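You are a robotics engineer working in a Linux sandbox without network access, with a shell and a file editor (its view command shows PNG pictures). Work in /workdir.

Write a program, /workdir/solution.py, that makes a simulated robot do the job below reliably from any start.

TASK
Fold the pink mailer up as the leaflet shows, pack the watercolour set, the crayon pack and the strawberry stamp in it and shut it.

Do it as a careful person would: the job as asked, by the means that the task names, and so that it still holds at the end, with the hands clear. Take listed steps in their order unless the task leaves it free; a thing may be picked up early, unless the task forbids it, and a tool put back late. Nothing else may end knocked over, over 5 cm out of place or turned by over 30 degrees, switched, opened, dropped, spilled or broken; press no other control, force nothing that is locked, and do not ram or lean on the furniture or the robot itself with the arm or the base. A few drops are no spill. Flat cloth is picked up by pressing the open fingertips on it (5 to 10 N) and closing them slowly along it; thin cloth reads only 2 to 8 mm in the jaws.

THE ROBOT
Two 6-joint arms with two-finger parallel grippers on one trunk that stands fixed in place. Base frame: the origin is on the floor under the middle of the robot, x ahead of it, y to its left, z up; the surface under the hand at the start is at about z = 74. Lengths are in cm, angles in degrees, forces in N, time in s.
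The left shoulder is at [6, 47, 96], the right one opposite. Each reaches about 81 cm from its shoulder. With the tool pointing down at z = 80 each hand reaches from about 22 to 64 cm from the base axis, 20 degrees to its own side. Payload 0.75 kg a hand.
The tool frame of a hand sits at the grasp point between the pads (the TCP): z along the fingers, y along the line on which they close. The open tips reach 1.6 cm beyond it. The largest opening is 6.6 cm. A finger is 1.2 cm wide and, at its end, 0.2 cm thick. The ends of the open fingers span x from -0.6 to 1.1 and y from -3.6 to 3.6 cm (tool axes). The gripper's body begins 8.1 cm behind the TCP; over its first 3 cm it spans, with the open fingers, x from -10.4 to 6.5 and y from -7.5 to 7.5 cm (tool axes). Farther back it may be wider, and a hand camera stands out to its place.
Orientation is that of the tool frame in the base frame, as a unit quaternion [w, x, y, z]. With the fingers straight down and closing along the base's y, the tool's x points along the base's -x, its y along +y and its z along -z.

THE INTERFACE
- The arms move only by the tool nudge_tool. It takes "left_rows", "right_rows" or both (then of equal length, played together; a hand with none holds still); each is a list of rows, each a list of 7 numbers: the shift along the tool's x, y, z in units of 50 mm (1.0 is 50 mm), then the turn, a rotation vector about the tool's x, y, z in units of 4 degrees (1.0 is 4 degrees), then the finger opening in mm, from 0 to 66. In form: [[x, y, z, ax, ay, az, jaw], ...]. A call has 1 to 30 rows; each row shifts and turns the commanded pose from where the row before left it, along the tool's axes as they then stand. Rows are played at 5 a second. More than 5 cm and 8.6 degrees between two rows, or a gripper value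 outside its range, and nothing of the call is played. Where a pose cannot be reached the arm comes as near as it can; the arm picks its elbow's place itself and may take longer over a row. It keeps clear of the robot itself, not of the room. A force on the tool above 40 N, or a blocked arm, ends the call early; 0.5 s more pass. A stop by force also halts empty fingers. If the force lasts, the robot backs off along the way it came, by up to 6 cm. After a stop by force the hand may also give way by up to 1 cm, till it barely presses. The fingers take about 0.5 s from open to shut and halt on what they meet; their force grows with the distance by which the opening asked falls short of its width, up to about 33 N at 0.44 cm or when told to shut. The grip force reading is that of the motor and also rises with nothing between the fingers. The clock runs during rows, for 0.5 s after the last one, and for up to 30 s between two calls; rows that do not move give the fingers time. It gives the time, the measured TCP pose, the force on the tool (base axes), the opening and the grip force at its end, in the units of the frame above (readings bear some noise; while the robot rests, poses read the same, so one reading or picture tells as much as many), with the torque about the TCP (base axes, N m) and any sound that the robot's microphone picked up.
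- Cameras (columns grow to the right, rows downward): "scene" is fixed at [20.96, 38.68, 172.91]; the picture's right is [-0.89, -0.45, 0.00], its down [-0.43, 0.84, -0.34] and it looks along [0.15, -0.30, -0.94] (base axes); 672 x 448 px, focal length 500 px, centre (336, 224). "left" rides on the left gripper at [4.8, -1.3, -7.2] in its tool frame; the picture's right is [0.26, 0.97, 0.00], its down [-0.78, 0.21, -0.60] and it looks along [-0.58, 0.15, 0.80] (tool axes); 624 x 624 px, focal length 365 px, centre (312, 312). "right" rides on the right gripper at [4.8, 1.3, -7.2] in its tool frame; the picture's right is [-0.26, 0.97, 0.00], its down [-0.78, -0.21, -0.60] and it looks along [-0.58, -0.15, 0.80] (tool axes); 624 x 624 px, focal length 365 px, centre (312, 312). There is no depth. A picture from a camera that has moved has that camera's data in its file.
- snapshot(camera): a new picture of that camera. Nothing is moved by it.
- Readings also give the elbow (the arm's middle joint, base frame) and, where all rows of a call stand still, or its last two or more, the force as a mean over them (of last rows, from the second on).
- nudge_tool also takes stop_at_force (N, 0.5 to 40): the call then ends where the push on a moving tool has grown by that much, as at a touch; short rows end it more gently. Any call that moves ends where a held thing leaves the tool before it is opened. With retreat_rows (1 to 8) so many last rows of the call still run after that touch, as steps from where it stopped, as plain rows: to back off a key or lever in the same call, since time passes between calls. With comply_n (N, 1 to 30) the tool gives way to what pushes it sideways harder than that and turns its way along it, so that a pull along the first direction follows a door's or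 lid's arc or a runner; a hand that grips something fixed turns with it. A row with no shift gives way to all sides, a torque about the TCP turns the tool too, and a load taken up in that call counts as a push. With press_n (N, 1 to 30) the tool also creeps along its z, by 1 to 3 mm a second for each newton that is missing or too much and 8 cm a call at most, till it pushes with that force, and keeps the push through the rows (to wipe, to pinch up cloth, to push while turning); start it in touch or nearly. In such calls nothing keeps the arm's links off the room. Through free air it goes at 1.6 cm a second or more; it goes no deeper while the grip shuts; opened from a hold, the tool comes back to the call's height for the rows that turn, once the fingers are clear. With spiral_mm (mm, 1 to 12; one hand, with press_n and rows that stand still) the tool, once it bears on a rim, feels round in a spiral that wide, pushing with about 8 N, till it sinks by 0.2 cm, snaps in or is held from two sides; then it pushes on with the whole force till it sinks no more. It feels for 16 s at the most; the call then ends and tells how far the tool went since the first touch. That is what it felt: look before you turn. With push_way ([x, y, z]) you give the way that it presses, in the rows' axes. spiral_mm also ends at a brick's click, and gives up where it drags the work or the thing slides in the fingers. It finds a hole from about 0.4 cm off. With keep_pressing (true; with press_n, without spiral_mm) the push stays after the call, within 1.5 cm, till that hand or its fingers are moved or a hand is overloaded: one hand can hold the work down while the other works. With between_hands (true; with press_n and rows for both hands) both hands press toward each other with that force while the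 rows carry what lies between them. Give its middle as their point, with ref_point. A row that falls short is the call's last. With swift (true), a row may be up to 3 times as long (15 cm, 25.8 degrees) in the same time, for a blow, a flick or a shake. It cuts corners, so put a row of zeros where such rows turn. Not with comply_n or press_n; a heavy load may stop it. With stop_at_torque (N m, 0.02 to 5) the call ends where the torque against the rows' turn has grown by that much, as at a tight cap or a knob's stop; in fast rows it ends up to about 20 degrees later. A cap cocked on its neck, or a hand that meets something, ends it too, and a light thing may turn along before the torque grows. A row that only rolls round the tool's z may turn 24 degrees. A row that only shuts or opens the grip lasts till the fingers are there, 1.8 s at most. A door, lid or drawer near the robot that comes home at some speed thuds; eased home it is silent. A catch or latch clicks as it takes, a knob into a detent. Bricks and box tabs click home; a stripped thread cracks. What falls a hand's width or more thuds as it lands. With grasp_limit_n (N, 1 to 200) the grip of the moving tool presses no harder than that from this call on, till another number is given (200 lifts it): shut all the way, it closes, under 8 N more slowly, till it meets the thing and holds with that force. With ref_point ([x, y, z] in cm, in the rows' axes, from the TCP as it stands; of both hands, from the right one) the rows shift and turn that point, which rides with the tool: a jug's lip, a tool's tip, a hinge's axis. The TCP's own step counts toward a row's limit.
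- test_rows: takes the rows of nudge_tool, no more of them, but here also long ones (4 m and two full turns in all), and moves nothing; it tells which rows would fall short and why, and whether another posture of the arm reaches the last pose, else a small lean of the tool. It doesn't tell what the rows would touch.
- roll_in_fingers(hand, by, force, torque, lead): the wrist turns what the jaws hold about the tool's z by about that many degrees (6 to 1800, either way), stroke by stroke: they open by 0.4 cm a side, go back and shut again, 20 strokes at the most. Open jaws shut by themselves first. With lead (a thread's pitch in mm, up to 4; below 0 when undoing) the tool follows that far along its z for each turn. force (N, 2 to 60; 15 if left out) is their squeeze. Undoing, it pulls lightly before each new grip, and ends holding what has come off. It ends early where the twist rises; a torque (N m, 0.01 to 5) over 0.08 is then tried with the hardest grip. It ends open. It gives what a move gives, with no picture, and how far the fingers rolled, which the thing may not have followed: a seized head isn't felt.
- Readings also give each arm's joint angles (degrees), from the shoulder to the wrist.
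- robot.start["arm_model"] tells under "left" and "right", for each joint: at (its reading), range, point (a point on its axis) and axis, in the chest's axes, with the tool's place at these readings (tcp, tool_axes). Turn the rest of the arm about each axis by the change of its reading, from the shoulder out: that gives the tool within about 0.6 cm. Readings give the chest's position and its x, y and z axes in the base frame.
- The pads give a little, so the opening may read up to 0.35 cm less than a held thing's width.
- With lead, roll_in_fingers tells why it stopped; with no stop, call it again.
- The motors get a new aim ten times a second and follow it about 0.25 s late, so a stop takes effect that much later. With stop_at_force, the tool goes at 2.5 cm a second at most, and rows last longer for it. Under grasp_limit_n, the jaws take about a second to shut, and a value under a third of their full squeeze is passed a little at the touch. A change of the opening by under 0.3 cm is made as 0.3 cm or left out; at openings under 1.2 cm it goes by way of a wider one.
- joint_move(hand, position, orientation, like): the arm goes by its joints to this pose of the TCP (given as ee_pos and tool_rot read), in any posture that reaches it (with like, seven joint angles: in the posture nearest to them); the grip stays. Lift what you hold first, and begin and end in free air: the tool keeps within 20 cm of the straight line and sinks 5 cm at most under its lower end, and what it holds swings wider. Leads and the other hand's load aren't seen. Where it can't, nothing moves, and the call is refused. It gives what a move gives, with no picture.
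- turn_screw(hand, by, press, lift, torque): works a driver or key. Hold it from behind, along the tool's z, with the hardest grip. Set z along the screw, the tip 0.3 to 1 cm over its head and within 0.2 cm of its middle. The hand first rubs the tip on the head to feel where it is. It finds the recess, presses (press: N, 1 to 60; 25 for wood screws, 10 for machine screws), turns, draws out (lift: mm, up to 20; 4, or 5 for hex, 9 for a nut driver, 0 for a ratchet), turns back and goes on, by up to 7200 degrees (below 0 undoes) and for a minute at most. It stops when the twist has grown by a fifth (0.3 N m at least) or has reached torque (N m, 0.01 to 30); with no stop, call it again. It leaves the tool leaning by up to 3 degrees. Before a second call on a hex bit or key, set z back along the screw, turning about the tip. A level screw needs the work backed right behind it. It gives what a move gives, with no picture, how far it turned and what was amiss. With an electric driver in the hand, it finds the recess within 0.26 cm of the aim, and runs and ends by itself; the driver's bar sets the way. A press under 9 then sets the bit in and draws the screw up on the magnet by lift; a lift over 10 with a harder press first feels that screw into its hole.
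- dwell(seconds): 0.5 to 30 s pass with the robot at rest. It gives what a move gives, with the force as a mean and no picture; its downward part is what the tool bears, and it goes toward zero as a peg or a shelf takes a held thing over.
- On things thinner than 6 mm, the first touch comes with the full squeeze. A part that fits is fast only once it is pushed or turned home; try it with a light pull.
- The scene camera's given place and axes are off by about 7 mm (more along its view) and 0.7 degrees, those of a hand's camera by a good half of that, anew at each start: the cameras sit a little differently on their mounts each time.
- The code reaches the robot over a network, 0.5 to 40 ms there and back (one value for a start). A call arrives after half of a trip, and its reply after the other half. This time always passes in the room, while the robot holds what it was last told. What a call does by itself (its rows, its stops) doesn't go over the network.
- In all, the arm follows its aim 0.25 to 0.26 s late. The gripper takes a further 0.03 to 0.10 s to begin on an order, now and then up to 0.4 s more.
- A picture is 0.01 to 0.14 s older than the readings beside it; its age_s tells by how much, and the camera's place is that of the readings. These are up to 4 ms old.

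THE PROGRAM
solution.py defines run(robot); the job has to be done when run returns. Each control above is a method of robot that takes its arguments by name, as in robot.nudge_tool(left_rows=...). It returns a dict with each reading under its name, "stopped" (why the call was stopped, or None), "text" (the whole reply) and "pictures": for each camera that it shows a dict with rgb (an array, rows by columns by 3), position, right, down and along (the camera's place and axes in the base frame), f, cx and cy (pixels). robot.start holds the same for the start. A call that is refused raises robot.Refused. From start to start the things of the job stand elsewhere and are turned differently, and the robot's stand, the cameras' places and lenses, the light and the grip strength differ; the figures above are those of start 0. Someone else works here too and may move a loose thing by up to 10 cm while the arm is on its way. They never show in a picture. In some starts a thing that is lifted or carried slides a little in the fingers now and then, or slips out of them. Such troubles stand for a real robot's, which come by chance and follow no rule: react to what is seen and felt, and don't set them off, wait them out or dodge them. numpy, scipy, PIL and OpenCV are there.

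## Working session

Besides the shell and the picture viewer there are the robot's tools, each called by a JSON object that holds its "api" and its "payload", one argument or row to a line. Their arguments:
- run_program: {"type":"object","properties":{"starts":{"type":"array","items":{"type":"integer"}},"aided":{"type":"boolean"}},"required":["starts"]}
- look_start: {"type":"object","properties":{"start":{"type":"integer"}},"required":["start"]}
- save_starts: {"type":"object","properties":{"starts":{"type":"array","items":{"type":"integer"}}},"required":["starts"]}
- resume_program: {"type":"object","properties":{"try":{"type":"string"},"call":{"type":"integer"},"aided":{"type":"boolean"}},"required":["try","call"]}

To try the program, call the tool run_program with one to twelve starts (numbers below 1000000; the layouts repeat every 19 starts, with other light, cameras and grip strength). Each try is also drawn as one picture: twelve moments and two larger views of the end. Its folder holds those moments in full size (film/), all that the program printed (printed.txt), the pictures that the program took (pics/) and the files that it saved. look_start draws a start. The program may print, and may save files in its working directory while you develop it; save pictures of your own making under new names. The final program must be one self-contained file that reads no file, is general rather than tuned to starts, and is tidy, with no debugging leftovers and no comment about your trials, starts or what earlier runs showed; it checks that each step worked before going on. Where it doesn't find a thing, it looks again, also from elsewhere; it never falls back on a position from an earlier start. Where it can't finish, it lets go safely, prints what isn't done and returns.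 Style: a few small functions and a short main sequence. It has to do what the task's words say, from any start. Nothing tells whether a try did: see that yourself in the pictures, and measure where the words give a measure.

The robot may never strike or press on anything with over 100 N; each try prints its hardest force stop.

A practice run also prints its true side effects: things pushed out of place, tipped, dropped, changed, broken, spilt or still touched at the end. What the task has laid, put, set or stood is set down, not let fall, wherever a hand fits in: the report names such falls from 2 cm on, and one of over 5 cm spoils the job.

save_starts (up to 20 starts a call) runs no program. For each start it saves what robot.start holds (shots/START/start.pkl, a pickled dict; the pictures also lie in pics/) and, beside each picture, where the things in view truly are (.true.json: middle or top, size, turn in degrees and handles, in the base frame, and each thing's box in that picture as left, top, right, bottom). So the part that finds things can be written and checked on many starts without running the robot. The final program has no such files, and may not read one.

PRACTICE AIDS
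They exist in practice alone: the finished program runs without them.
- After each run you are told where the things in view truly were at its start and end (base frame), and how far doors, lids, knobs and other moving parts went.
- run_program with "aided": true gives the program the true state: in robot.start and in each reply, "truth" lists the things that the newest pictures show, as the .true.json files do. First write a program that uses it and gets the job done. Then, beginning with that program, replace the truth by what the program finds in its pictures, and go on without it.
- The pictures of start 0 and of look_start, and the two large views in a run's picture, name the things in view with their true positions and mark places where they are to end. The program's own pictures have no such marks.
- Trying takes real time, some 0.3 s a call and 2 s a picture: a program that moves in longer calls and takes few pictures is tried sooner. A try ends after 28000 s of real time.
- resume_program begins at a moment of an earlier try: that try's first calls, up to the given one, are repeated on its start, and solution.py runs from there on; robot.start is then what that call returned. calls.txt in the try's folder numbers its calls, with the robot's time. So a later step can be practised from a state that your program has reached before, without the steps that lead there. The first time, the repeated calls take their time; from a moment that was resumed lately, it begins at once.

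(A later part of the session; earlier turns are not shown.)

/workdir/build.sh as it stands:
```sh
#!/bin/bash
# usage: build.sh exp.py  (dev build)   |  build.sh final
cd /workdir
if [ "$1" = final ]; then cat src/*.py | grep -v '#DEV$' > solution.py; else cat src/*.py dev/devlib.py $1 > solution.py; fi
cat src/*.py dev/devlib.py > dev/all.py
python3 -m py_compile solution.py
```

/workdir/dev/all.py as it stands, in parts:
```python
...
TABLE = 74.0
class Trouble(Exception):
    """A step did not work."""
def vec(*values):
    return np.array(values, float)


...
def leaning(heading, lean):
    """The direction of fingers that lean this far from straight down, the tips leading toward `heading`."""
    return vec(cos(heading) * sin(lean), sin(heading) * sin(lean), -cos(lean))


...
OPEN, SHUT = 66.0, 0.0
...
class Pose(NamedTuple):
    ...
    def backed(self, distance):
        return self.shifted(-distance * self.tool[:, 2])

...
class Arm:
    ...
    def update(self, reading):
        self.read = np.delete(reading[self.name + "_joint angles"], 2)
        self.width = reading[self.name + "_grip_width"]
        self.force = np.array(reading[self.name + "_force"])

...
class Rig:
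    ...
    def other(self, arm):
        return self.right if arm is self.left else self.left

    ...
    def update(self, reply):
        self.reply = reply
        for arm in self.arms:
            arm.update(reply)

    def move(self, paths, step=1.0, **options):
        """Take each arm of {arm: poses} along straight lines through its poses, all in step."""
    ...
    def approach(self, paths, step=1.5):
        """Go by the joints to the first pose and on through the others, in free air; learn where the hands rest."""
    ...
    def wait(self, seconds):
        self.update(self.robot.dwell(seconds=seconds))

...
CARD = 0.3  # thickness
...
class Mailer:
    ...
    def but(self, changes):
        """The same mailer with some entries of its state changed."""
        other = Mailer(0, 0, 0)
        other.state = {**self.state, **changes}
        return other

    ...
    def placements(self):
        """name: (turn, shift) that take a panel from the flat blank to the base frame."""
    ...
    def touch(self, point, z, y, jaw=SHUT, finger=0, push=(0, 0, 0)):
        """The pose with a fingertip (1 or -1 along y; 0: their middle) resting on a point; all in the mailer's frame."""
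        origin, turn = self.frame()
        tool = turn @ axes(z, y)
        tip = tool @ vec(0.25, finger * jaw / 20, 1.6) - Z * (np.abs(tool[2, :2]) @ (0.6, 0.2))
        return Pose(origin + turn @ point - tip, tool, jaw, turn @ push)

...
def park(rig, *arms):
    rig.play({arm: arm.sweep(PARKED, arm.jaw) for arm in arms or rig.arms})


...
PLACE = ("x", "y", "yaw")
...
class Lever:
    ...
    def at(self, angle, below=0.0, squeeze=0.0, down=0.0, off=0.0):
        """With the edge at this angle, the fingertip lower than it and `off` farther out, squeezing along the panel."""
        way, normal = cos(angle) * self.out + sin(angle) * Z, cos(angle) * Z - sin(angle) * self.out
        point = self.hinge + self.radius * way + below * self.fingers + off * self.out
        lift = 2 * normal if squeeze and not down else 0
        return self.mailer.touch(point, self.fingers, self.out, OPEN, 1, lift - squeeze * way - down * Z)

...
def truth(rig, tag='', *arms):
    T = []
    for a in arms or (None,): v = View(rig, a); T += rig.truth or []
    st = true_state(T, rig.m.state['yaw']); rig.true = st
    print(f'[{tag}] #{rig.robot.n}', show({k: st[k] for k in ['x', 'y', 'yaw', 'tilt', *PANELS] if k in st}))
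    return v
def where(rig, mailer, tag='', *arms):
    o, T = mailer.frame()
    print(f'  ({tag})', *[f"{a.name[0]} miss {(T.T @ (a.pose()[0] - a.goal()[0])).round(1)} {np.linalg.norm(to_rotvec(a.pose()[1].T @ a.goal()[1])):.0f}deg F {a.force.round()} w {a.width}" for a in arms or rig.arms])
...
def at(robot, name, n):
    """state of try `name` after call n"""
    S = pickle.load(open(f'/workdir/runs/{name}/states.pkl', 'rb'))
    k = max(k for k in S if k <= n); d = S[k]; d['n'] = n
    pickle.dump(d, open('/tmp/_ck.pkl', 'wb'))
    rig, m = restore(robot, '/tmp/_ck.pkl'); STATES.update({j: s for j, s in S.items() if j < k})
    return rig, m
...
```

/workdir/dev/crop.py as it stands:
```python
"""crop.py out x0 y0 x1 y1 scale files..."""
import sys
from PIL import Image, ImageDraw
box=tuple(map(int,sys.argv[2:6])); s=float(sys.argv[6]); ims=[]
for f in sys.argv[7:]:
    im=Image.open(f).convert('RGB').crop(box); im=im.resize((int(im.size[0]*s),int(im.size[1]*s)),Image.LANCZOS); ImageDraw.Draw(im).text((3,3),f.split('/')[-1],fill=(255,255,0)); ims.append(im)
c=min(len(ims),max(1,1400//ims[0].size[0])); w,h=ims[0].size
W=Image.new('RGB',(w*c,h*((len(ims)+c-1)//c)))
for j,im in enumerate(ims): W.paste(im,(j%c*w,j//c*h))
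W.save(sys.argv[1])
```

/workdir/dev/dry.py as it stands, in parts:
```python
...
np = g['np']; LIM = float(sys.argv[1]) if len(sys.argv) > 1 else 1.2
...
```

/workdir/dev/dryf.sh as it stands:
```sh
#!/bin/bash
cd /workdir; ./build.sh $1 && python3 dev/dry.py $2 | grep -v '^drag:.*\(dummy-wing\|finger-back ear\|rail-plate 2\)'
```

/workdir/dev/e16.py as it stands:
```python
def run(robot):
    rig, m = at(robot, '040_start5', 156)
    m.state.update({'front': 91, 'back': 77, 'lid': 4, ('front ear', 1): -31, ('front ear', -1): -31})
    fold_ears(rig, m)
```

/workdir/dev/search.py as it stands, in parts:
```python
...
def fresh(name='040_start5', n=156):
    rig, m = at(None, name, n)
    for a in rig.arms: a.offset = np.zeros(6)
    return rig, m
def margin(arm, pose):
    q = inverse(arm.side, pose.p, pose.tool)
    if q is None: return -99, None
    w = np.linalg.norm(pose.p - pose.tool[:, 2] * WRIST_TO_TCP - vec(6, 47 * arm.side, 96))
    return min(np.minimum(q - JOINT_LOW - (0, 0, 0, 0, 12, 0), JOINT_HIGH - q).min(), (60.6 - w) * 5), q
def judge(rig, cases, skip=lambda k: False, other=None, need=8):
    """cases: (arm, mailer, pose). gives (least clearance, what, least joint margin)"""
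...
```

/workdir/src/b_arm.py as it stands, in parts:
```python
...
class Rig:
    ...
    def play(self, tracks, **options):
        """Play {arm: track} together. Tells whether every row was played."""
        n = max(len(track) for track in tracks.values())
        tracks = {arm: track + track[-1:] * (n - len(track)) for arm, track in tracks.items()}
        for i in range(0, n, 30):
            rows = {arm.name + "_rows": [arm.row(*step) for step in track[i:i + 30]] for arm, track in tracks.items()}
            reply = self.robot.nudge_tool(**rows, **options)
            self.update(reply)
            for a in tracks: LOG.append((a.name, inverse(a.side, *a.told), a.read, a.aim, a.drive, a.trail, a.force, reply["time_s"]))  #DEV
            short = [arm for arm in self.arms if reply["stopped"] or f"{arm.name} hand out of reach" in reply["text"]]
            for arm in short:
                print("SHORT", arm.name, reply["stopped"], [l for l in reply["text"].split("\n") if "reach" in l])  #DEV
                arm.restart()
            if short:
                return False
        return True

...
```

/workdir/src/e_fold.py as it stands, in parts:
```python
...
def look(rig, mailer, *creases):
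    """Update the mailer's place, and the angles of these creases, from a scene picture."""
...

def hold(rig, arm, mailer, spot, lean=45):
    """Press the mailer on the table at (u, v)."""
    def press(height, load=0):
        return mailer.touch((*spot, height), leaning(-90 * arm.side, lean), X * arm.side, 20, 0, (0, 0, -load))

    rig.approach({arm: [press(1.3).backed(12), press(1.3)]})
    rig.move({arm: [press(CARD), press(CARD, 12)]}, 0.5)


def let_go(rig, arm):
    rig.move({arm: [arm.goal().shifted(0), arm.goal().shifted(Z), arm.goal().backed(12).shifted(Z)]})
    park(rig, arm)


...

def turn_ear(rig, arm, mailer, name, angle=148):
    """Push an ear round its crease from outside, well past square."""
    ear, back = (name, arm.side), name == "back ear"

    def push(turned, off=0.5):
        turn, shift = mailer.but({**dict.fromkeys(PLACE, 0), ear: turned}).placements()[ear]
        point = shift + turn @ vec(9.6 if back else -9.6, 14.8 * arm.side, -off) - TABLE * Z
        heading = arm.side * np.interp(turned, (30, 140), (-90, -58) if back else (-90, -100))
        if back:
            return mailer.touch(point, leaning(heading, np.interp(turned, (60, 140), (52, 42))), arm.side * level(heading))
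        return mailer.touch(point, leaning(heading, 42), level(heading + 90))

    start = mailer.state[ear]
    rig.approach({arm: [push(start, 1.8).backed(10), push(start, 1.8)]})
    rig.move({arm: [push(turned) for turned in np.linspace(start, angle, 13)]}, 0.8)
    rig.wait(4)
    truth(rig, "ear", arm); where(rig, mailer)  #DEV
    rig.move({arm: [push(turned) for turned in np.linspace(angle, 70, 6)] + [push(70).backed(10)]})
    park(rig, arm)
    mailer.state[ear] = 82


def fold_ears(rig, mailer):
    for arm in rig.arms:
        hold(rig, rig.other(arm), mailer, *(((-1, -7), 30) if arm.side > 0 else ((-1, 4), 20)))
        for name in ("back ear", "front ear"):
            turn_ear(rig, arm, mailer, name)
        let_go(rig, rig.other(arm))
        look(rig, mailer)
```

```bash
cd /workdir; cat > /tmp/s1.py <<'EOF'
import sys; sys.path.insert(0,'/workdir/dev')
from search import *
rig, m = fresh()
m.state.update({'x':41,'y':12.5,'yaw':0,'front': 86, 'back': 80, 'lid': 4, ('wing',1):14})
def cases(arm, name, h, l, sg, yaw):
    ear = (name, arm.side); out = []; back = name == 'back ear'
    for turned, b in ((-15, 10), (-15, 0), (45, 0), (90, 0), (120, 0), (148, 0), (70, 10)):
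        mm = m.but({'yaw': yaw, ear: turned} if back else {'yaw': yaw, ear: turned, ('back ear', arm.side): 82})
        turn, shift = mm.but(dict.fromkeys(PLACE, 0)).placements()[ear]
        point = shift + turn @ vec(9.6 if back else -9.6, 14.8 * arm.side, -0.5) - TABLE * Z
        out.append((arm, mm, mm.touch(point, leaning(h * arm.side, l), X * arm.side * sg, OPEN * back, arm.side * sg).backed(b)))
    return out
for name in ('back ear', 'front ear'):
  for arm in rig.arms:
    res = []
    for p in itertools.product((-100, -90, -80), (30, 38, 45, 52), (1, -1)):
        r = judge(rig, sum((cases(arm, name, *p, yaw) for yaw in (-4, 4)), []), lambda k: k == ('finger', (name, arm.side)), need=3)
        if r[0] > 0: res.append((float(r[0]), p, r[1][1], r[2]))
    res.sort(key=lambda r: -r[0])
    print(name, arm.name, len(res)); [print('  ', r) for r in res[:8]]
EOF
python3 /tmp/s1.py; python3 - <<'EOF'
import pickle
d=pickle.load(open('/workdir/shots/5/start.pkl','rb'))
print([j['range'] for j in d['arm_model']['left']['joints']] if 'joints' in d['arm_model']['left'] else d['arm_model']['left'])
EOF
```

```text
back ear left 7
   (0.2, (-90, 52, -1), ('rail', ('wing', 1)), 25)
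   (0.1, (-100, 38, -1), ('rail', ('wing', 1)), 25)
   (0.1, (-100, 45, 1), ('rail', ('wing', 1)), 25)
   (0.1, (-100, 52, 1), ('rail', ('wing', 1)), 22)
   (0.1, (-90, 52, 1), ('rail', ('wing', 1)), 20)
   (0.1, (-80, 45, 1), ('rail', ('wing', 1)), 15)
   (0.1, (-80, 52, -1), ('rail', ('wing', 1)), 22)
back ear right 8
   (0.6, (-80, 30, 1), ('rail', ('wing', -1)), 9)
   (0.6, (-80, 30, -1), ('cam', ('wing', -1)), 9)
   (0.3, (-100, 52, 1), ('rail', ('wing', -1)), 9)
   (0.2, (-100, 52, -1), ('rail', ('wing', -1)), 9)
   (0.1, (-100, 45, 1), ('rail', ('wing', -1)), 10)
   (0.1, (-100, 45, -1), ('rail', ('wing', -1)), 10)
   (0.1, (-90, 52, 1), ('rail', ('wing', -1)), 11)
   (0.1, (-90, 52, -1), ('rail', ('wing', -1)), 11)
front ear left 17
   (2.4, (-90, 45, -1), ('rail', ('wing', 1)), 16)
   (2.3, (-90, 45, 1), ('rail', ('wing', 1)), 10)
   (2.2, (-90, 30, 1), ('rail', ('wing', 1)), 9)
   (2.1, (-90, 30, -1), ('rail', ('wing', 1)), 9)
   (2.1, (-90, 38, 1), ('rail', ('wing', 1)), 13)
   (2.1, (-90, 38, -1), ('rail', ('wing', 1)), 13)
   (1.5, (-80, 38, 1), ('rail', 'plate'), 7)
   (1.2, (-100, 30, 1), ('rail', ('wing', 1)), 14)
front ear right 14
   (2.9, (-90, 30, 1), ('rail', 'plate'), 4)
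   (2.8, (-90, 30, -1), ('rail', 'plate'), 3)
   (2.6, (-100, 30, 1), ('rail', ('wing', -1)), 10)
   (2.6, (-100, 30, -1), ('rail', ('wing', -1)), 10)
   (2.5, (-90, 45, 1), ('rail', 'plate'), 4)
   (2.4, (-100, 38, 1), ('rail', ('wing', -1)), 9)
   (2.4, (-100, 38, -1), ('rail', ('wing', -1)), 9)
   (2.4, (-90, 45, -1), ('rail', 'plate'), 4)
{'at': [55.87, 35.72, 0.0, 51.01, 0.05, 94.2, 55.73], 'range': [[-175.0, 175.0], [-104.0, 70.0], [0.0, 0.0], [2.0, 178.0], [-175.0, 175.0], [-105.0, 126.0], [-175.0, 175.0]], 'point': [[6.0, 47.0, -4.8], [6.0, 47.0, 0.0], [6.0, 47.0, 0.0], [18.54, 28.5, 20.88], [29.74, 11.97, 22.02], [35.34, 3.71, 22.59], [35.24, 3.84, 12.12]], 'axis': [[0.0, 0.0, -1.0], [0.8278, 0.561, 0.0], [0.0, 0.0, 0.0], [0.8278, 0.561, 0.0], [-0.5601, 0.8265, -0.057], [0.8278, 0.561, -0.0009], [0.0099, -0.0129, 0.9999]], 'slides': [False, False, False, False, False, False, False], 'tcp': [35.15, 3.96, 2.62], 'tool_axes': [[-1.0, 0.0017, 0.0091], [0.0018, 0.9999, 0.0129], [-0.0091, 0.0129, -0.9999]]}
```

```bash
cd /workdir; python3 - <<'EOF'
s=open('src/e_fold.py').read()
i=s.index('def turn_ear')
s=s[:i]+'''def turn_ear(rig, arm, mailer, name, angle=148):
    """Push an ear round its crease from outside, well past square."""
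    ear, back = (name, arm.side), name == "back ear"

    def push(turned, off=0.5):
        turn, shift = mailer.but({**dict.fromkeys(PLACE, 0), ear: turned}).placements()[ear]
        point = shift + turn @ vec(9.6 if back else -9.6, 14.8 * arm.side, -off) - TABLE * Z
        heading = np.interp(turned, (40, 140), (-92, -76 if back else -92))
        return mailer.touch(point, leaning(heading * arm.side, 44), -X * arm.side, OPEN * back, -arm.side)

    start = mailer.state[ear]
    rig.approach({arm: [push(start, 1.8).backed(10), push(start, 1.8)]})
    rig.move({arm: [push(turned) for turned in np.linspace(start, angle, 13)]}, 0.8)
    rig.wait(4)
    truth(rig, "ear", arm); where(rig, mailer)  #DEV
    rig.move({arm: [push(turned) for turned in np.linspace(angle, 70, 6)] + [push(70).backed(10)]})
    mailer.state[ear] = 82


def fold_ears(rig, mailer):
    for arm in rig.arms:
        hold(rig, rig.other(arm), mailer, (-1, arm.side), 24, OPEN)
        for name in ("back ear", "front ear"):
            turn_ear(rig, arm, mailer, name)
        park(rig, arm)
        let_go(rig, rig.other(arm))
        look(rig, mailer)
'''
s=s.replace('def hold(rig, arm, mailer, spot, lean=45):','def hold(rig, arm, mailer, spot, lean=45, jaw=20):').replace('X * arm.side, 20, 0, (0, 0, -load))','X * arm.side, jaw, 0, (0, 0, -load))')
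open('src/e_fold.py','w').write(s)
EOF
sed -i 's/ - (0, 0, 0, 0, 12, 0)/ - (0, 0, 0, 0, 4, 0)/' dev/search.py; dev/dryf.sh dev/e16.py
```

```text
  File "solution.py", line 729, in hold
    rig.approach({arm: [press(1.3).backed(12), press(1.3)]})
  File "solution.py", line 272, in approach
    self.move({arm: poses[1:] for arm, poses in paths.items()}, step)
  File "solution.py", line 260, in move
    tracks[arm] += [(arm.reach(p, tool), jaw, push) for p, tool, jaw, push in between]
  File "solution.py", line 207, in reach
    raise Trouble(f"the {self.name} hand can't reach {np.round(p, 1)}")
sol.Trouble: the right hand can't reach [39.9 11.3 79.8]
```

```bash
cd /workdir; sed -i 's/(-1, arm.side), 24, OPEN)/(-1, -0.5), 32, OPEN)/' src/e_fold.py; dev/dryf.sh dev/e16.py
```

```text
dry ok; least margin (3, 'fold_ears:830/hold:730', 'right', 2, array([ 54.,  64.,  46.,  27.,  43., -44.]))
fold_ears:830/hold:729 r finger-front 0.4
fold_ears:830/hold:730 r finger-front 0.2; rail-front 1.0
fold_ears:832/turn_ear:820 l cam-wing L 0.9
fold_ears:832/turn_ear:821 l cam-wing L 0.9; rail-wing L 0.5
fold_ears:832/turn_ear:824 l rail-wing L 0.5
fold_ears:834/let_go:734 r rail-front 1.0; finger-front 0.2
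fold_ears:830/hold:729 l cam-front ear L 0.8; cam-back ear L 1.1; finger-front 0.4
fold_ears:830/hold:730 l cam-front ear L 0.5; cam-back ear L 0.7; finger-front 0.2; rail-front 1.0
fold_ears:832/turn_ear:820 r cam-wing R 0.6; rail-plate 2.3
fold_ears:832/turn_ear:821 r cam-wing R 1.0
fold_ears:834/let_go:734 l rail-front 1.0; cam-front ear L 0.5; cam-back ear L 0.7; finger-front 0.2
```

```bash
cd /workdir; sed -i 's/(-1, -0.5), 32, OPEN)/(-0.6, arm.side - 1.5), 32, 52)/' src/e_fold.py; dev/dryf.sh dev/e16.py
```

```text
dry ok; least margin (2, 'fold_ears:830/hold:730', 'right', 2, array([ 54.,  65.,  45.,  27.,  43., -44.]))
fold_ears:830/hold:730 r rail-front 1.1
fold_ears:832/turn_ear:820 l cam-wing L 0.9
fold_ears:832/turn_ear:821 l cam-wing L 0.9; rail-wing L 0.5
fold_ears:832/turn_ear:824 l rail-wing L 0.5
fold_ears:834/let_go:734 r rail-front 1.1
fold_ears:830/hold:730 l rail-front 1.1
fold_ears:832/turn_ear:820 r cam-wing R 0.6; rail-plate 2.3
fold_ears:832/turn_ear:821 r cam-wing R 1.0; cam-other hand 1.7
fold_ears:832/turn_ear:824 r cam-other hand 1.7
fold_ears:834/let_go:734 l rail-front 1.1
```

{"api": "resume_program", "payload": {
  "try": "040_start5",
  "call": 156,
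  "aided": true
}}

```text
start 5: the program ran to its end; ended at 570 s after 39 calls; force stops 2, the hardest at 42 N; side effects: none; picture: runs/041_start5/film.png
truly, at the start (base frame, cm): pink mailer middle [31.0, 2.2, 74.1], turned -102.0 degrees; watercolour set middle [52.5, -29.1, 75.7], turned -86.0 degrees; pink mailer inside top [31.4, 2.2, 74.3], turned -102.0 degrees; crayon pack middle [43.7, -30.0, 75.7], turned -81.0 degrees; strawberry stamp middle [61.2, -28.2, 75.8], turned -79.0 degrees; pink mailer back wall middle [40.9, 0.1, 74.1], turned to -0.0 degrees (shut 90.0, open 0.0); pink mailer left outer wall middle [34.1, 16.2, 74.1], turned to 0.0 degrees (shut 90.0, open 0.0); pink mailer left back ear middle [43.6, 13.3, 74.1], turned to 0.0 degrees (shut 90.0, open 0.0); pink mailer front wall middle [21.2, 4.4, 74.1], turned to 0.0 degrees (shut 90.0, open 0.0); pink mailer left wall top middle [34.8, 19.8, 74.1], turned to 0.0 degrees (shut 90.0, open 0.0); pink mailer lid middle [50.5, -2.0, 74.1], turned to 0.0 degrees (shut 90.0, open 0.0); pink mailer right outer wall middle [28.0, -11.7, 74.1], turned to 0.0 degrees (shut 90.0, open 0.0); pink mailer right back ear middle [37.9, -13.1, 74.1], turned to 0.0 degrees (shut 90.0, open 0.0); pink mailer left front ear middle [24.2, 17.5, 74.1], turned to -0.0 degrees (shut 90.0, open 0.0); pink mailer left lid wing middle [53.2, 10.0, 74.1], turned to 0.0 degrees (shut 90.0, open 0.0); pink mailer left inner wall middle [35.6, 23.4, 74.1], turned to 0.0 degrees (shut 90.0, open 0.0)
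truly, at the end (base frame, cm): pink mailer middle [35.5, 17.1, 74.1], turned -151.0 degrees; watercolour set middle [52.5, -29.2, 75.7], turned -85.0 degrees; pink mailer inside top [35.7, 16.8, 74.3], turned -151.0 degrees; crayon pack middle [43.7, -30.3, 75.7], turned -80.0 degrees; strawberry stamp middle [61.2, -28.2, 75.8], turned -78.0 degrees; pink mailer left front ear middle [43.1, 30.6, 77.4], turned to -30.7 degrees (shut 90.0, open 0.0); pink mailer left inner wall middle [54.5, 27.5, 74.2], turned to 0.1 degrees (shut 90.0, open 0.0); prize board middle [52.5, -29.3, 74.4], turned -83.0 degrees; pink mailer left wall top middle [51.3, 25.8, 74.2], turned to 0.2 degrees (shut 90.0, open 0.0); pink mailer left outer wall middle [48.0, 24.0, 74.2], turned to 0.2 degrees (shut 90.0, open 0.0); pink mailer front wall middle [32.3, 23.0, 77.5], turned to 89.8 degrees (shut 90.0, open 0.0); pink mailer left lid wing middle [52.2, 11.8, 83.4], turned to 24.3 degrees (shut 90.0, open 0.0); pink mailer left back ear middle [52.0, 15.1, 75.5], turned to 1.2 degrees (shut 90.0, open 0.0); pink mailer tuck flap middle [42.7, 4.1, 92.7], turned to -0.9 degrees (shut 90.0, open 0.0); pink mailer lid middle [42.1, 5.1, 83.2], turned to 61.0 degrees (shut 90.0, open 0.0); pink mailer back wall middle [40.2, 8.5, 75.5], turned to 22.4 degrees (shut 90.0, open 0.0)
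truly, parts that move: pink mailer back wall turns from 90 (shut) to 0 (open) degrees: -0 at the start, -0 to 77.1 on the way, 22.4 at the end; pink mailer left outer wall turns from 90 (shut) to 0 (open) degrees: 0 at the start, -0.1 to 2.1 on the way, 0.2 at the end; pink mailer left back ear turns from 90 (shut) to 0 (open) degrees: 0 at the start, -4.8 to 1.4 on the way, 1.2 at the end; pink mailer front wall turns from 90 (shut) to 0 (open) degrees: 0 at the start, 0 to 155.6 on the way, 89.8 at the end; pink mailer left wall top turns from 90 (shut) to 0 (open) degrees: 0 at the start, -0.4 to 0.3 on the way, 0.2 at the end; pink mailer lid turns from 90 (shut) to 0 (open) degrees: 0 at the start, -0.6 to 111.1 on the way, 61 at the end; pink mailer right outer wall turns from 90 (shut) to 0 (open) degrees: 0 at the start, -1.6 to 0.6 on the way, 0.2 at the end; pink mailer right back ear turns from 90 (shut) to 0 (open) degrees: 0 at the start, -4.8 to 0.1 on the way, 0 at the end
SHORT left stopped in row 6 (right hand): the force on the tool passed its limit at 40 N (the readings are from after the stop); the commanded pose is now the measured one []
SHORT right stopped in row 6 (right hand): the force on the tool passed its limit at 40 N (the readings are from after the stop); the commanded pose is now the measured one []
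[ear] #164 x=39.1 y=9.2 yaw=7 front=90 back=76 lid=3 Lfe=-31 Lw=30
  () l miss [ 0.5 -0.1  0. ] 2deg F [-5.  4.  5.] w 6.6 r miss [ 0.1 -0.   0.1] 0deg F [2. 1. 1.] w 5.21
[ear] #170 x=38.8 y=9.3 yaw=11 front=90 back=75 lid=3 Lfe=-31 Lw=24
  () l miss [-0.3  0.2 -0.1] 1deg F [ 8. -2. -7.] w 0.0 r miss [0.1 0.1 0.1] 0deg F [-0.  0.  0.] w 5.21
[look] #175 x=38.5 y=8.8 yaw=11 n=230 e=0.08 | true x=38.8 y=9.3 yaw=11 front=90 back=75 lid=3 Lfe=-31 Lw=24
SHORT left stopped in row 7 (left hand): the force on the tool passed its limit at 42 N (the readings are from after the stop); the commanded pose is now the measured one []
SHORT right stopped in row 7 (left hand): the force on the tool passed its limit at 42 N (the readings are from after the stop); the commanded pose is now the measured one []
[ear] #184 x=30.5 y=13.8 yaw=-43 tilt=9 front=90 back=23 lid=76 Lw=24
  () l miss [0.1 0.1 0. ] 0deg F [-1.  1.  1.] w 5.21 r miss [ 0.7 -0.3  2.4] 3deg F [ -7. -11.   4.] w 6.6
[ear] #190 x=35.7 y=17.0 yaw=-61 tilt=3 front=90 back=21 lid=67 Lw=24
  () l miss [-0.  0.  0.] 0deg F [0. 0. 1.] w 5.21 r miss [-0.1 -0.1  1.2] 2deg F [ 6.  4. -3.] w 0.0
[look] #195 x=35.4 y=8.9 yaw=7 n=29 e=0.67 | true x=35.5 y=17.1 yaw=-61 front=90 back=22 lid=61 Lfe=-31 Lw=24
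```

```bash
cd /workdir; sed -n '155,200p' runs/041_start5/calls.txt | cut -c1-220; ls runs/041_start5/pics
```

```text
155 445.0 s nudge_tool
156 445.1 s snapshot
157 449.4 s nudge_tool
158 451.8 s nudge_tool
159 453.9 s nudge_tool
160 458.2 s nudge_tool
161 460.1 s nudge_tool
162 465.9 s nudge_tool
163 470.5 s dwell
164 470.5 s snapshot
165 475.3 s nudge_tool
166 476.7 s nudge_tool
167 478.6 s nudge_tool
168 484.4 s nudge_tool
169 489.0 s dwell
170 489.0 s snapshot
171 493.8 s nudge_tool
172 498.2 s nudge_tool
173 501.8 s nudge_tool
174 506.1 s nudge_tool
175 506.2 s snapshot
176 510.9 s nudge_tool
177 513.1 s nudge_tool
178 515.1 s nudge_tool
179 519.5 s nudge_tool
180 521.2 s nudge_tool
181 527.8 s nudge_tool
182 528.6 s nudge_tool
183 533.1 s dwell
184 533.1 s snapshot
185 538.1 s nudge_tool
186 539.5 s nudge_tool
187 541.5 s nudge_tool
188 547.3 s nudge_tool
189 551.8 s dwell
190 551.8 s snapshot
191 556.6 s nudge_tool
192 561.2 s nudge_tool
193 565.0 s nudge_tool
194 569.8 s nudge_tool
195 569.8 s snapshot
199_scene.json
199_scene.png
208_left.json
208_left.png
214_left.json
214_left.png
220_scene.json
220_scene.png
230_right.json
230_right.png
236_right.json
236_right.png
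242_scene.json
242_scene.png
```

View /workdir/runs/041_start5/film.png

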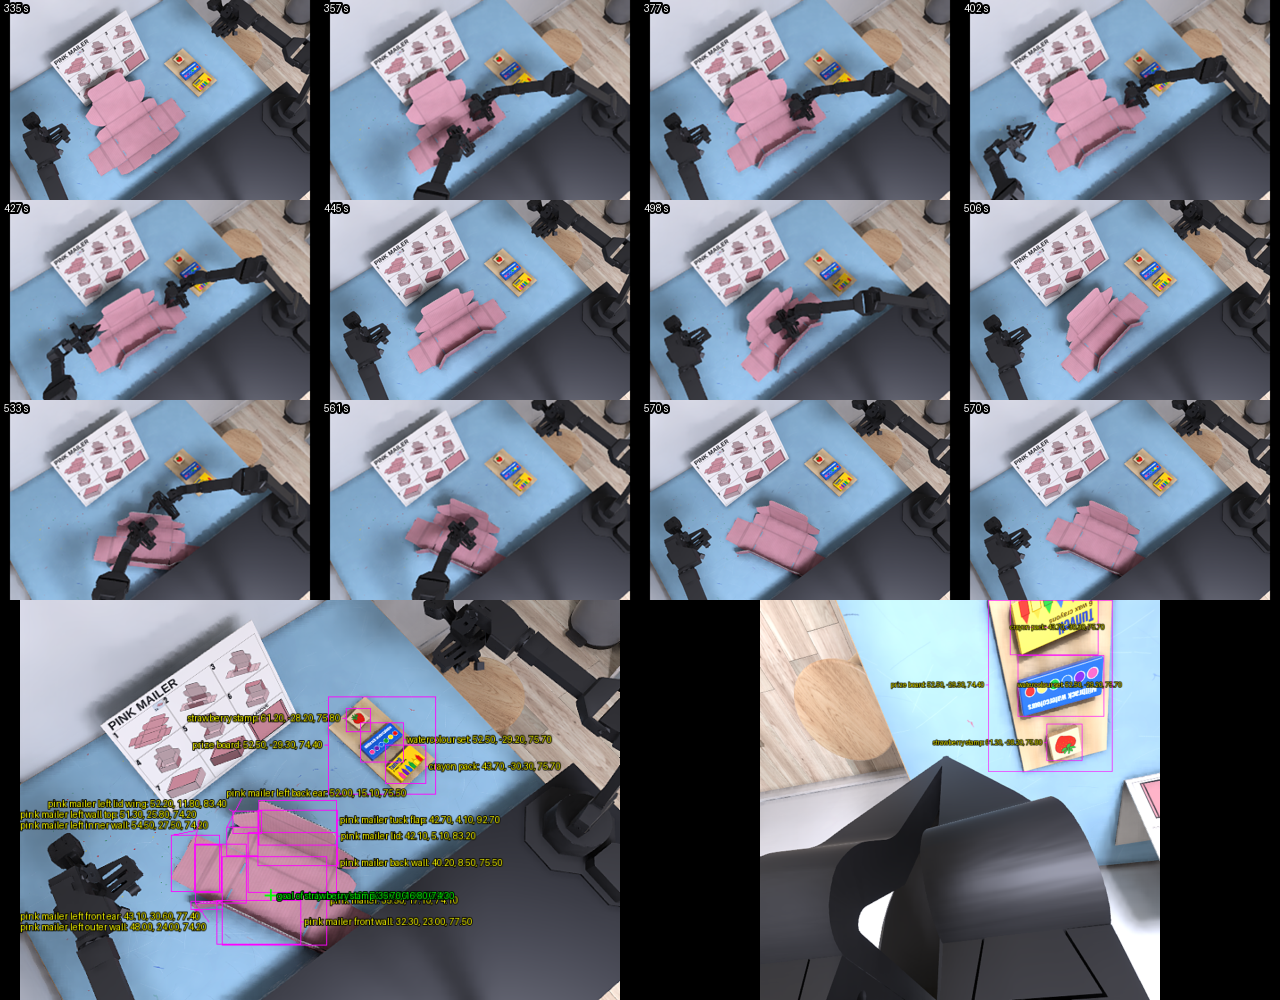

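```bash
cd /workdir; cat > dev/e17.py <<'EOF'
def run(robot):
    rig, m = at(robot, '040_start5', 156)
    m.state.update({'front': 91, 'back': 77, 'lid': 4, ('front ear', 1): -31, ('front ear', -1): -31})
    for arm, spot, lean, jaw in ((rig.right, (-0.6, -0.5), 32, 52), (rig.right, (-0.6, -4.5), 32, 52), (rig.left, (-0.6, -2.5), 32, 52)):
        def press(height, load=0):
            return m.touch((*spot, height), leaning(-90 * arm.side, lean), X * arm.side, jaw, 0, (0, 0, -load))
        rig.approach({arm: [press(1.3).backed(12), press(1.3)]})
        where(rig, m, 'near', arm); print(arm.read, arm.sag)
        for load in (0, 3, 6, 9, 12):
            ok = rig.move({arm: [press(CARD, load)]}, 0.5)
            where(rig, m, load, arm)
            if not ok: break
        truth(rig, '', arm); truth(rig)
        let_go(rig, arm)
EOF
dev/dryf.sh dev/e17.py
```

```text
dry ok; least margin (2, '', 'right', 2, array([ 54.,  65.,  45.,  27.,  43., -44.]))
 r rail-front 1.1; rail-front ear R 1.1
let_go:734 r rail-front 1.1; rail-front ear R 1.1
 l rail-front 1.1
let_go:734 l rail-front 1.1
```

{"api": "resume_program", "payload": {
  "try": "040_start5",
  "call": 156,
  "aided": true
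}}

```text
start 5: the program ran to its end; ended at 505 s after 33 calls; force stops 0; side effects: none; picture: runs/042_start5/film.png
truly, at the start (base frame, cm): pink mailer middle [31.0, 2.2, 74.1], turned -102.0 degrees; watercolour set middle [52.5, -29.1, 75.7], turned -86.0 degrees; pink mailer inside top [31.4, 2.2, 74.3], turned -102.0 degrees; crayon pack middle [43.7, -30.0, 75.7], turned -81.0 degrees; strawberry stamp middle [61.2, -28.2, 75.8], turned -79.0 degrees; pink mailer back wall middle [40.9, 0.1, 74.1], turned to -0.0 degrees (shut 90.0, open 0.0); pink mailer left outer wall middle [34.1, 16.2, 74.1], turned to 0.0 degrees (shut 90.0, open 0.0); pink mailer left back ear middle [43.6, 13.3, 74.1], turned to 0.0 degrees (shut 90.0, open 0.0); pink mailer front wall middle [21.2, 4.4, 74.1], turned to 0.0 degrees (shut 90.0, open 0.0); pink mailer left wall top middle [34.8, 19.8, 74.1], turned to 0.0 degrees (shut 90.0, open 0.0); pink mailer lid middle [50.5, -2.0, 74.1], turned to 0.0 degrees (shut 90.0, open 0.0); pink mailer right outer wall middle [28.0, -11.7, 74.1], turned to 0.0 degrees (shut 90.0, open 0.0); pink mailer right back ear middle [37.9, -13.1, 74.1], turned to 0.0 degrees (shut 90.0, open 0.0); pink mailer left front ear middle [24.2, 17.5, 74.1], turned to -0.0 degrees (shut 90.0, open 0.0); pink mailer left lid wing middle [53.2, 10.0, 74.1], turned to 0.0 degrees (shut 90.0, open 0.0); pink mailer left inner wall middle [35.6, 23.4, 74.1], turned to 0.0 degrees (shut 90.0, open 0.0)
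truly, at the end (base frame, cm): pink mailer middle [41.1, 12.3, 74.1], turned -93.0 degrees; watercolour set middle [52.5, -29.1, 75.7], turned -86.0 degrees; pink mailer inside top [41.5, 12.3, 74.3], turned -93.0 degrees; crayon pack middle [43.7, -30.0, 75.7], turned -81.0 degrees; strawberry stamp middle [61.2, -28.2, 75.8], turned -79.0 degrees; pink mailer left lid wing middle [50.4, 24.1, 87.4], turned to 13.9 degrees (shut 90.0, open 0.0); pink mailer tuck flap middle [51.9, 11.8, 96.6], turned to 0.1 degrees (shut 90.0, open 0.0); pink mailer left back ear middle [49.2, 25.4, 77.3], turned to -1.2 degrees (shut 90.0, open 0.0); pink mailer left inner wall middle [42.2, 34.0, 74.2], turned to 0.2 degrees (shut 90.0, open 0.0); pink mailer left wall top middle [42.0, 30.3, 74.2], turned to 0.2 degrees (shut 90.0, open 0.0); prize board middle [52.5, -29.1, 74.4], turned -84.0 degrees; pink mailer lid middle [50.3, 11.9, 87.2], turned to 3.8 degrees (shut 90.0, open 0.0); pink mailer left front ear middle [33.6, 25.8, 77.4], turned to -30.9 degrees (shut 90.0, open 0.0); pink mailer left outer wall middle [41.8, 26.6, 74.2], turned to 0.0 degrees (shut 90.0, open 0.0); pink mailer back wall middle [48.5, 12.0, 77.5], turned to 76.9 degrees (shut 90.0, open 0.0); pink mailer front wall middle [34.5, 12.7, 77.5], turned to 90.8 degrees (shut 90.0, open 0.0)
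truly, parts that move: pink mailer back wall turns from 90 (shut) to 0 (open) degrees: -0 at the start, -0 to 77.1 on the way, 76.9 at the end; pink mailer left outer wall turns from 90 (shut) to 0 (open) degrees: 0 at the start, 0 to 0.2 on the way, 0 at the end; pink mailer left back ear turns from 90 (shut) to 0 (open) degrees: 0 at the start, -1.2 to 0 on the way, -1.2 at the end; pink mailer front wall turns from 90 (shut) to 0 (open) degrees: 0 at the start, 0 to 90.9 on the way, 90.8 at the end; pink mailer left wall top turns from 90 (shut) to 0 (open) degrees: 0 at the start, 0 to 0.3 on the way, 0.2 at the end; pink mailer lid turns from 90 (shut) to 0 (open) degrees: 0 at the start, 0 to 3.8 on the way, 3.8 at the end; pink mailer right outer wall turns from 90 (shut) to 0 (open) degrees: 0 at the start, 0 to 0.2 on the way, 0.2 at the end; pink mailer right back ear turns from 90 (shut) to 0 (open) degrees: 0 at the start, -1.2 to 0 on the way, -1.2 at the end
  (near) r miss [ 0.2 -0.  -0.2] 0deg F [-17. -23.   4.] w 5.21
[ 53.8  64.4  43.7  25.8  44.7 -42.8] [-0.22  0.05  0.21]
  (0) r miss [-0.  0. -0.] 1deg F [5. 4. 2.] w 5.21
  (3) r miss [-0.1  0.1 -0.2] 0deg F [-3. -6.  9.] w 5.15
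  (6) r miss [-0.1  0.1 -0.2] 0deg F [13. 17. 12.] w 5.15
  (9) r miss [-0.1  0.1 -0.2] 0deg F [ 1.  3. 17.] w 5.15
  (12) r miss [-0.1  0.1 -0.2] 1deg F [11. 16. 21.] w 5.15
[] #164 x=41.2 y=12.3 yaw=-3 front=91 back=77 lid=4 Lfe=-31 Rfe=-31
[] #165 x=41.2 y=12.3 yaw=-3 front=91 back=77 lid=4 Lfe=-31 Rfe=-31
  (near) r miss [ 0.1 -0.  -0.1] 0deg F [-12. -17.   5.] w 5.21
[ 51.6  55.4  62.   31.7  37.2 -51.7] [-0.07  0.05  0.1 ]
  (0) r miss [ 0.   0.1 -0. ] 0deg F [-10. -15.   6.] w 5.21
  (3) r miss [ 0.1  0.1 -0.1] 0deg F [11. 11. 11.] w 5.18
  (6) r miss [ 0.1  0.1 -0.2] 0deg F [ 7. 10. 14.] w 5.18
  (9) r miss [ 0.1  0.1 -0.2] 0deg F [ 8. 10. 17.] w 5.18
  (12) r miss [-0.   0.1 -0.3] 0deg F [17. 20. 23.] w 5.18
[] #175 x=41.1 y=12.3 yaw=-3 front=91 back=77 lid=4 Lfe=-31 Rfe=-31
[] #176 x=41.1 y=12.3 yaw=-3 front=91 back=77 lid=4 Lfe=-31 Rfe=-31
  (near) l miss [-0.  -0.2 -0. ] 1deg F [-9.  7.  6.] w 5.21
[ 37.5  38.3  98.1  47.9  35.5 -96.9] [0.01 0.21 0.03]
  (0) l miss [-0.  -0.1 -0. ] 0deg F [-2.  2.  5.] w 5.21
  (3) l miss [-0.  -0.1 -0. ] 0deg F [ 8. -6.  9.] w 5.18
  (6) l miss [-0.   0.  -0.1] 0deg F [ 7. -7. 14.] w 5.18
  (9) l miss [-0.   0.  -0.1] 0deg F [ 9. -8. 19.] w 5.18
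  (12) l miss [-0.   0.  -0.1] 0deg F [ 4. -5. 21.] w 5.18
[] #186 x=41.1 y=12.3 yaw=-3 front=91 back=77 lid=4 Lfe=-31 Rfe=-31
[] #187 x=41.1 y=12.3 yaw=-3 front=91 back=77 lid=4 Lfe=-31 Rfe=-31
```

```bash
cd /workdir; python3 - <<'EOF'
s=open('src/e_fold.py').read()
s=s.replace('(-0.6, arm.side - 1.5), 32, 52)','(-0.6, -4.5 - 2 * arm.side), 32, 52)').replace('press(CARD), press(CARD, 12)]','press(CARD), press(CARD, 10)]')
open('src/e_fold.py','w').write(s)
s=open('src/b_arm.py').read()
s=s.replace('''            if short:
                return False
''','''            if short:
                raise Trouble(reply["stopped"] or "a hand fell short")
''')
open('src/b_arm.py','w').write(s)
EOF
dev/dryf.sh dev/e16.py
```

```text
dry ok; least margin (8, 'fold_ears:832/turn_ear:821', 'right', 5, array([49., 45., 86., 69., 16., 89.]))
fold_ears:830/hold:730 r rail-front ear R 1.2
fold_ears:832/turn_ear:820 l cam-wing L 0.9
fold_ears:832/turn_ear:821 l cam-wing L 0.9; rail-wing L 0.5
fold_ears:832/turn_ear:824 l rail-wing L 0.5
fold_ears:834/let_go:734 r rail-front ear R 1.2
fold_ears:830/hold:730 l rail-front 1.1
fold_ears:832/turn_ear:820 r cam-wing R 0.6; rail-plate 2.3
fold_ears:832/turn_ear:821 r cam-wing R 1.0; cam-other hand 1.7
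fold_ears:832/turn_ear:824 r cam-other hand 1.7
fold_ears:834/let_go:734 l rail-front 1.1
```

{"api": "resume_program", "payload": {
  "try": "040_start5",
  "call": 156,
  "aided": true
}}

```text
start 5: the program crashed; ended at 479 s after 12 calls; force stops 1, the hardest at 44 N; side effects: none; picture: runs/043_start5/film.png
truly, at the start (base frame, cm): pink mailer middle [31.0, 2.2, 74.1], turned -102.0 degrees; watercolour set middle [52.5, -29.1, 75.7], turned -86.0 degrees; pink mailer inside top [31.4, 2.2, 74.3], turned -102.0 degrees; crayon pack middle [43.7, -30.0, 75.7], turned -81.0 degrees; strawberry stamp middle [61.2, -28.2, 75.8], turned -79.0 degrees; pink mailer back wall middle [40.9, 0.1, 74.1], turned to -0.0 degrees (shut 90.0, open 0.0); pink mailer left outer wall middle [34.1, 16.2, 74.1], turned to 0.0 degrees (shut 90.0, open 0.0); pink mailer left back ear middle [43.6, 13.3, 74.1], turned to 0.0 degrees (shut 90.0, open 0.0); pink mailer front wall middle [21.2, 4.4, 74.1], turned to 0.0 degrees (shut 90.0, open 0.0); pink mailer left wall top middle [34.8, 19.8, 74.1], turned to 0.0 degrees (shut 90.0, open 0.0); pink mailer lid middle [50.5, -2.0, 74.1], turned to 0.0 degrees (shut 90.0, open 0.0); pink mailer right outer wall middle [28.0, -11.7, 74.1], turned to 0.0 degrees (shut 90.0, open 0.0); pink mailer right back ear middle [37.9, -13.1, 74.1], turned to 0.0 degrees (shut 90.0, open 0.0); pink mailer left front ear middle [24.2, 17.5, 74.1], turned to -0.0 degrees (shut 90.0, open 0.0); pink mailer left lid wing middle [53.2, 10.0, 74.1], turned to 0.0 degrees (shut 90.0, open 0.0); pink mailer left inner wall middle [35.6, 23.4, 74.1], turned to 0.0 degrees (shut 90.0, open 0.0)
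truly, at the end (base frame, cm): pink mailer middle [42.1, 11.4, 74.2], turned -95.0 degrees; watercolour set middle [52.5, -29.1, 75.7], turned -86.0 degrees; pink mailer inside top [42.5, 11.4, 74.3], turned -95.0 degrees; crayon pack middle [43.7, -30.0, 75.7], turned -81.0 degrees; strawberry stamp middle [61.2, -28.2, 75.8], turned -79.0 degrees; pink mailer left front ear middle [34.6, 25.3, 77.1], turned to -30.6 degrees (shut 90.0, open 0.0); pink mailer right outer wall middle [40.8, -2.7, 74.2], turned to 0.1 degrees (shut 90.0, open 0.0); pink mailer front wall middle [34.9, 12.1, 77.5], turned to 80.9 degrees (shut 90.0, open 0.0); pink mailer right front ear middle [32.2, -0.8, 77.1], turned to -31.5 degrees (shut 90.0, open 0.0); pink mailer right back ear middle [48.9, -2.7, 77.1], turned to -1.2 degrees (shut 90.0, open 0.0); pink mailer right wall top middle [40.4, -6.5, 74.2], turned to -1.0 degrees (shut 90.0, open 0.0); pink mailer back wall middle [50.1, 10.7, 77.3], turned to 65.6 degrees (shut 90.0, open 0.0); pink mailer left outer wall middle [43.4, 25.6, 74.2], turned to 0.2 degrees (shut 90.0, open 0.0); pink mailer left wall top middle [43.7, 29.4, 74.2], turned to 0.2 degrees (shut 90.0, open 0.0); pink mailer left inner wall middle [44.1, 33.0, 74.2], turned to 0.1 degrees (shut 90.0, open 0.0); pink mailer right inner wall middle [40.1, -10.1, 74.2], turned to 0.9 degrees (shut 90.0, open 0.0)
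truly, parts that move: pink mailer back wall turns from 90 (shut) to 0 (open) degrees: -0 at the start, -0 to 77.1 on the way, 65.6 at the end; pink mailer left outer wall turns from 90 (shut) to 0 (open) degrees: 0 at the start, 0 to 0.4 on the way, 0.2 at the end; pink mailer left back ear turns from 90 (shut) to 0 (open) degrees: 0 at the start, -1.2 to 140.4 on the way, 80.9 at the end; pink mailer front wall turns from 90 (shut) to 0 (open) degrees: 0 at the start, 0 to 90.9 on the way, 80.9 at the end; pink mailer left wall top turns from 90 (shut) to 0 (open) degrees: 0 at the start, 0 to 0.3 on the way, 0.2 at the end; pink mailer lid turns from 90 (shut) to 0 (open) degrees: 0 at the start, 0 to 3.8 on the way, 3.8 at the end; pink mailer right outer wall turns from 90 (shut) to 0 (open) degrees: 0 at the start, 0 to 0.1 on the way, 0.1 at the end; pink mailer right back ear turns from 90 (shut) to 0 (open) degrees: 0 at the start, -1.2 to 0 on the way, -1.2 at the end
[ear] #164 x=41.1 y=12.2 yaw=-3 front=91 back=65 lid=4 Lfe=-31 Lbe=140 Lw=14 Rfe=-31
  () l miss [ 0.4 -0.2  0.1] 0deg F [-7.  4.  5.] w 6.6 r miss [-0.1 -0.1 -0.2] 0deg F [ 6.  8. 19.] w 5.18
SHORT left stopped in row 2 (left hand): the force on the tool passed its limit at 44 N (the readings are from after the stop); the commanded pose is now the measured one []
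SHORT right stopped in row 2 (left hand): the force on the tool passed its limit at 44 N (the readings are from after the stop); the commanded pose is now the measured one []
Traceback (most recent call last):
  File "solution.py", line 955, in run
    fold_ears(rig, m)
    ~~~~~~~~~^^^^^^^^
  File "solution.py", line 832, in fold_ears
    turn_ear(rig, arm, mailer, name)
    ~~~~~~~~^^^^^^^^^^^^^^^^^^^^^^^^
  File "solution.py", line 821, in turn_ear
    rig.move({arm: [push(turned) for turned in np.linspace(start, angle, 13)]}, 0.8)
    ~~~~~~~~^^^^^^^^^^^^^^^^^^^^^^^^^^^^^^^^^^^^^^^^^^^^^^^^^^^^^^^^^^^^^^^^^^^^^^^^
  File "solution.py", line 265, in move
    return self.play(tracks, **options)
           ~~~~~~~~~^^^^^^^^^^^^^^^^^^^
  File "solution.py", line 929, in _play2
    _save(self); r = _play(self, tracks, **o); _save(self); return r
                     ~~~~~^^^^^^^^^^^^^^^^^^^
  File "solution.py", line 245, in play
    raise Trouble(reply["stopped"] or "a hand fell short")
<run_path>.Trouble: stopped in row 2 (left hand): the force on the tool passed its limit at 44 N (the readings are from after the stop); the commanded pose is now the measured one
```

```bash
cd /workdir; sed -n '160,200p' runs/043_start5/calls.txt | cut -c1-220; ls runs/043_start5/film; python3 dev/crop.py /tmp/c.png 100 150 480 448 1.8 $(ls runs/043_start5/film/*.png | tail -4)
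```

```text
160 457.7 s nudge_tool
161 459.7 s nudge_tool
162 465.5 s nudge_tool
163 470.0 s dwell
164 470.0 s snapshot
165 474.8 s nudge_tool
166 476.2 s nudge_tool
167 478.2 s nudge_tool
168 479.1 s nudge_tool
00_445s.png
01_445s.png
02_445s.png
03_445s.png
04_445s.png
05_445s.png
06_470s.png
07_470s.png
08_470s.png
09_470s.png
10_479s.png
11_479s.png
```

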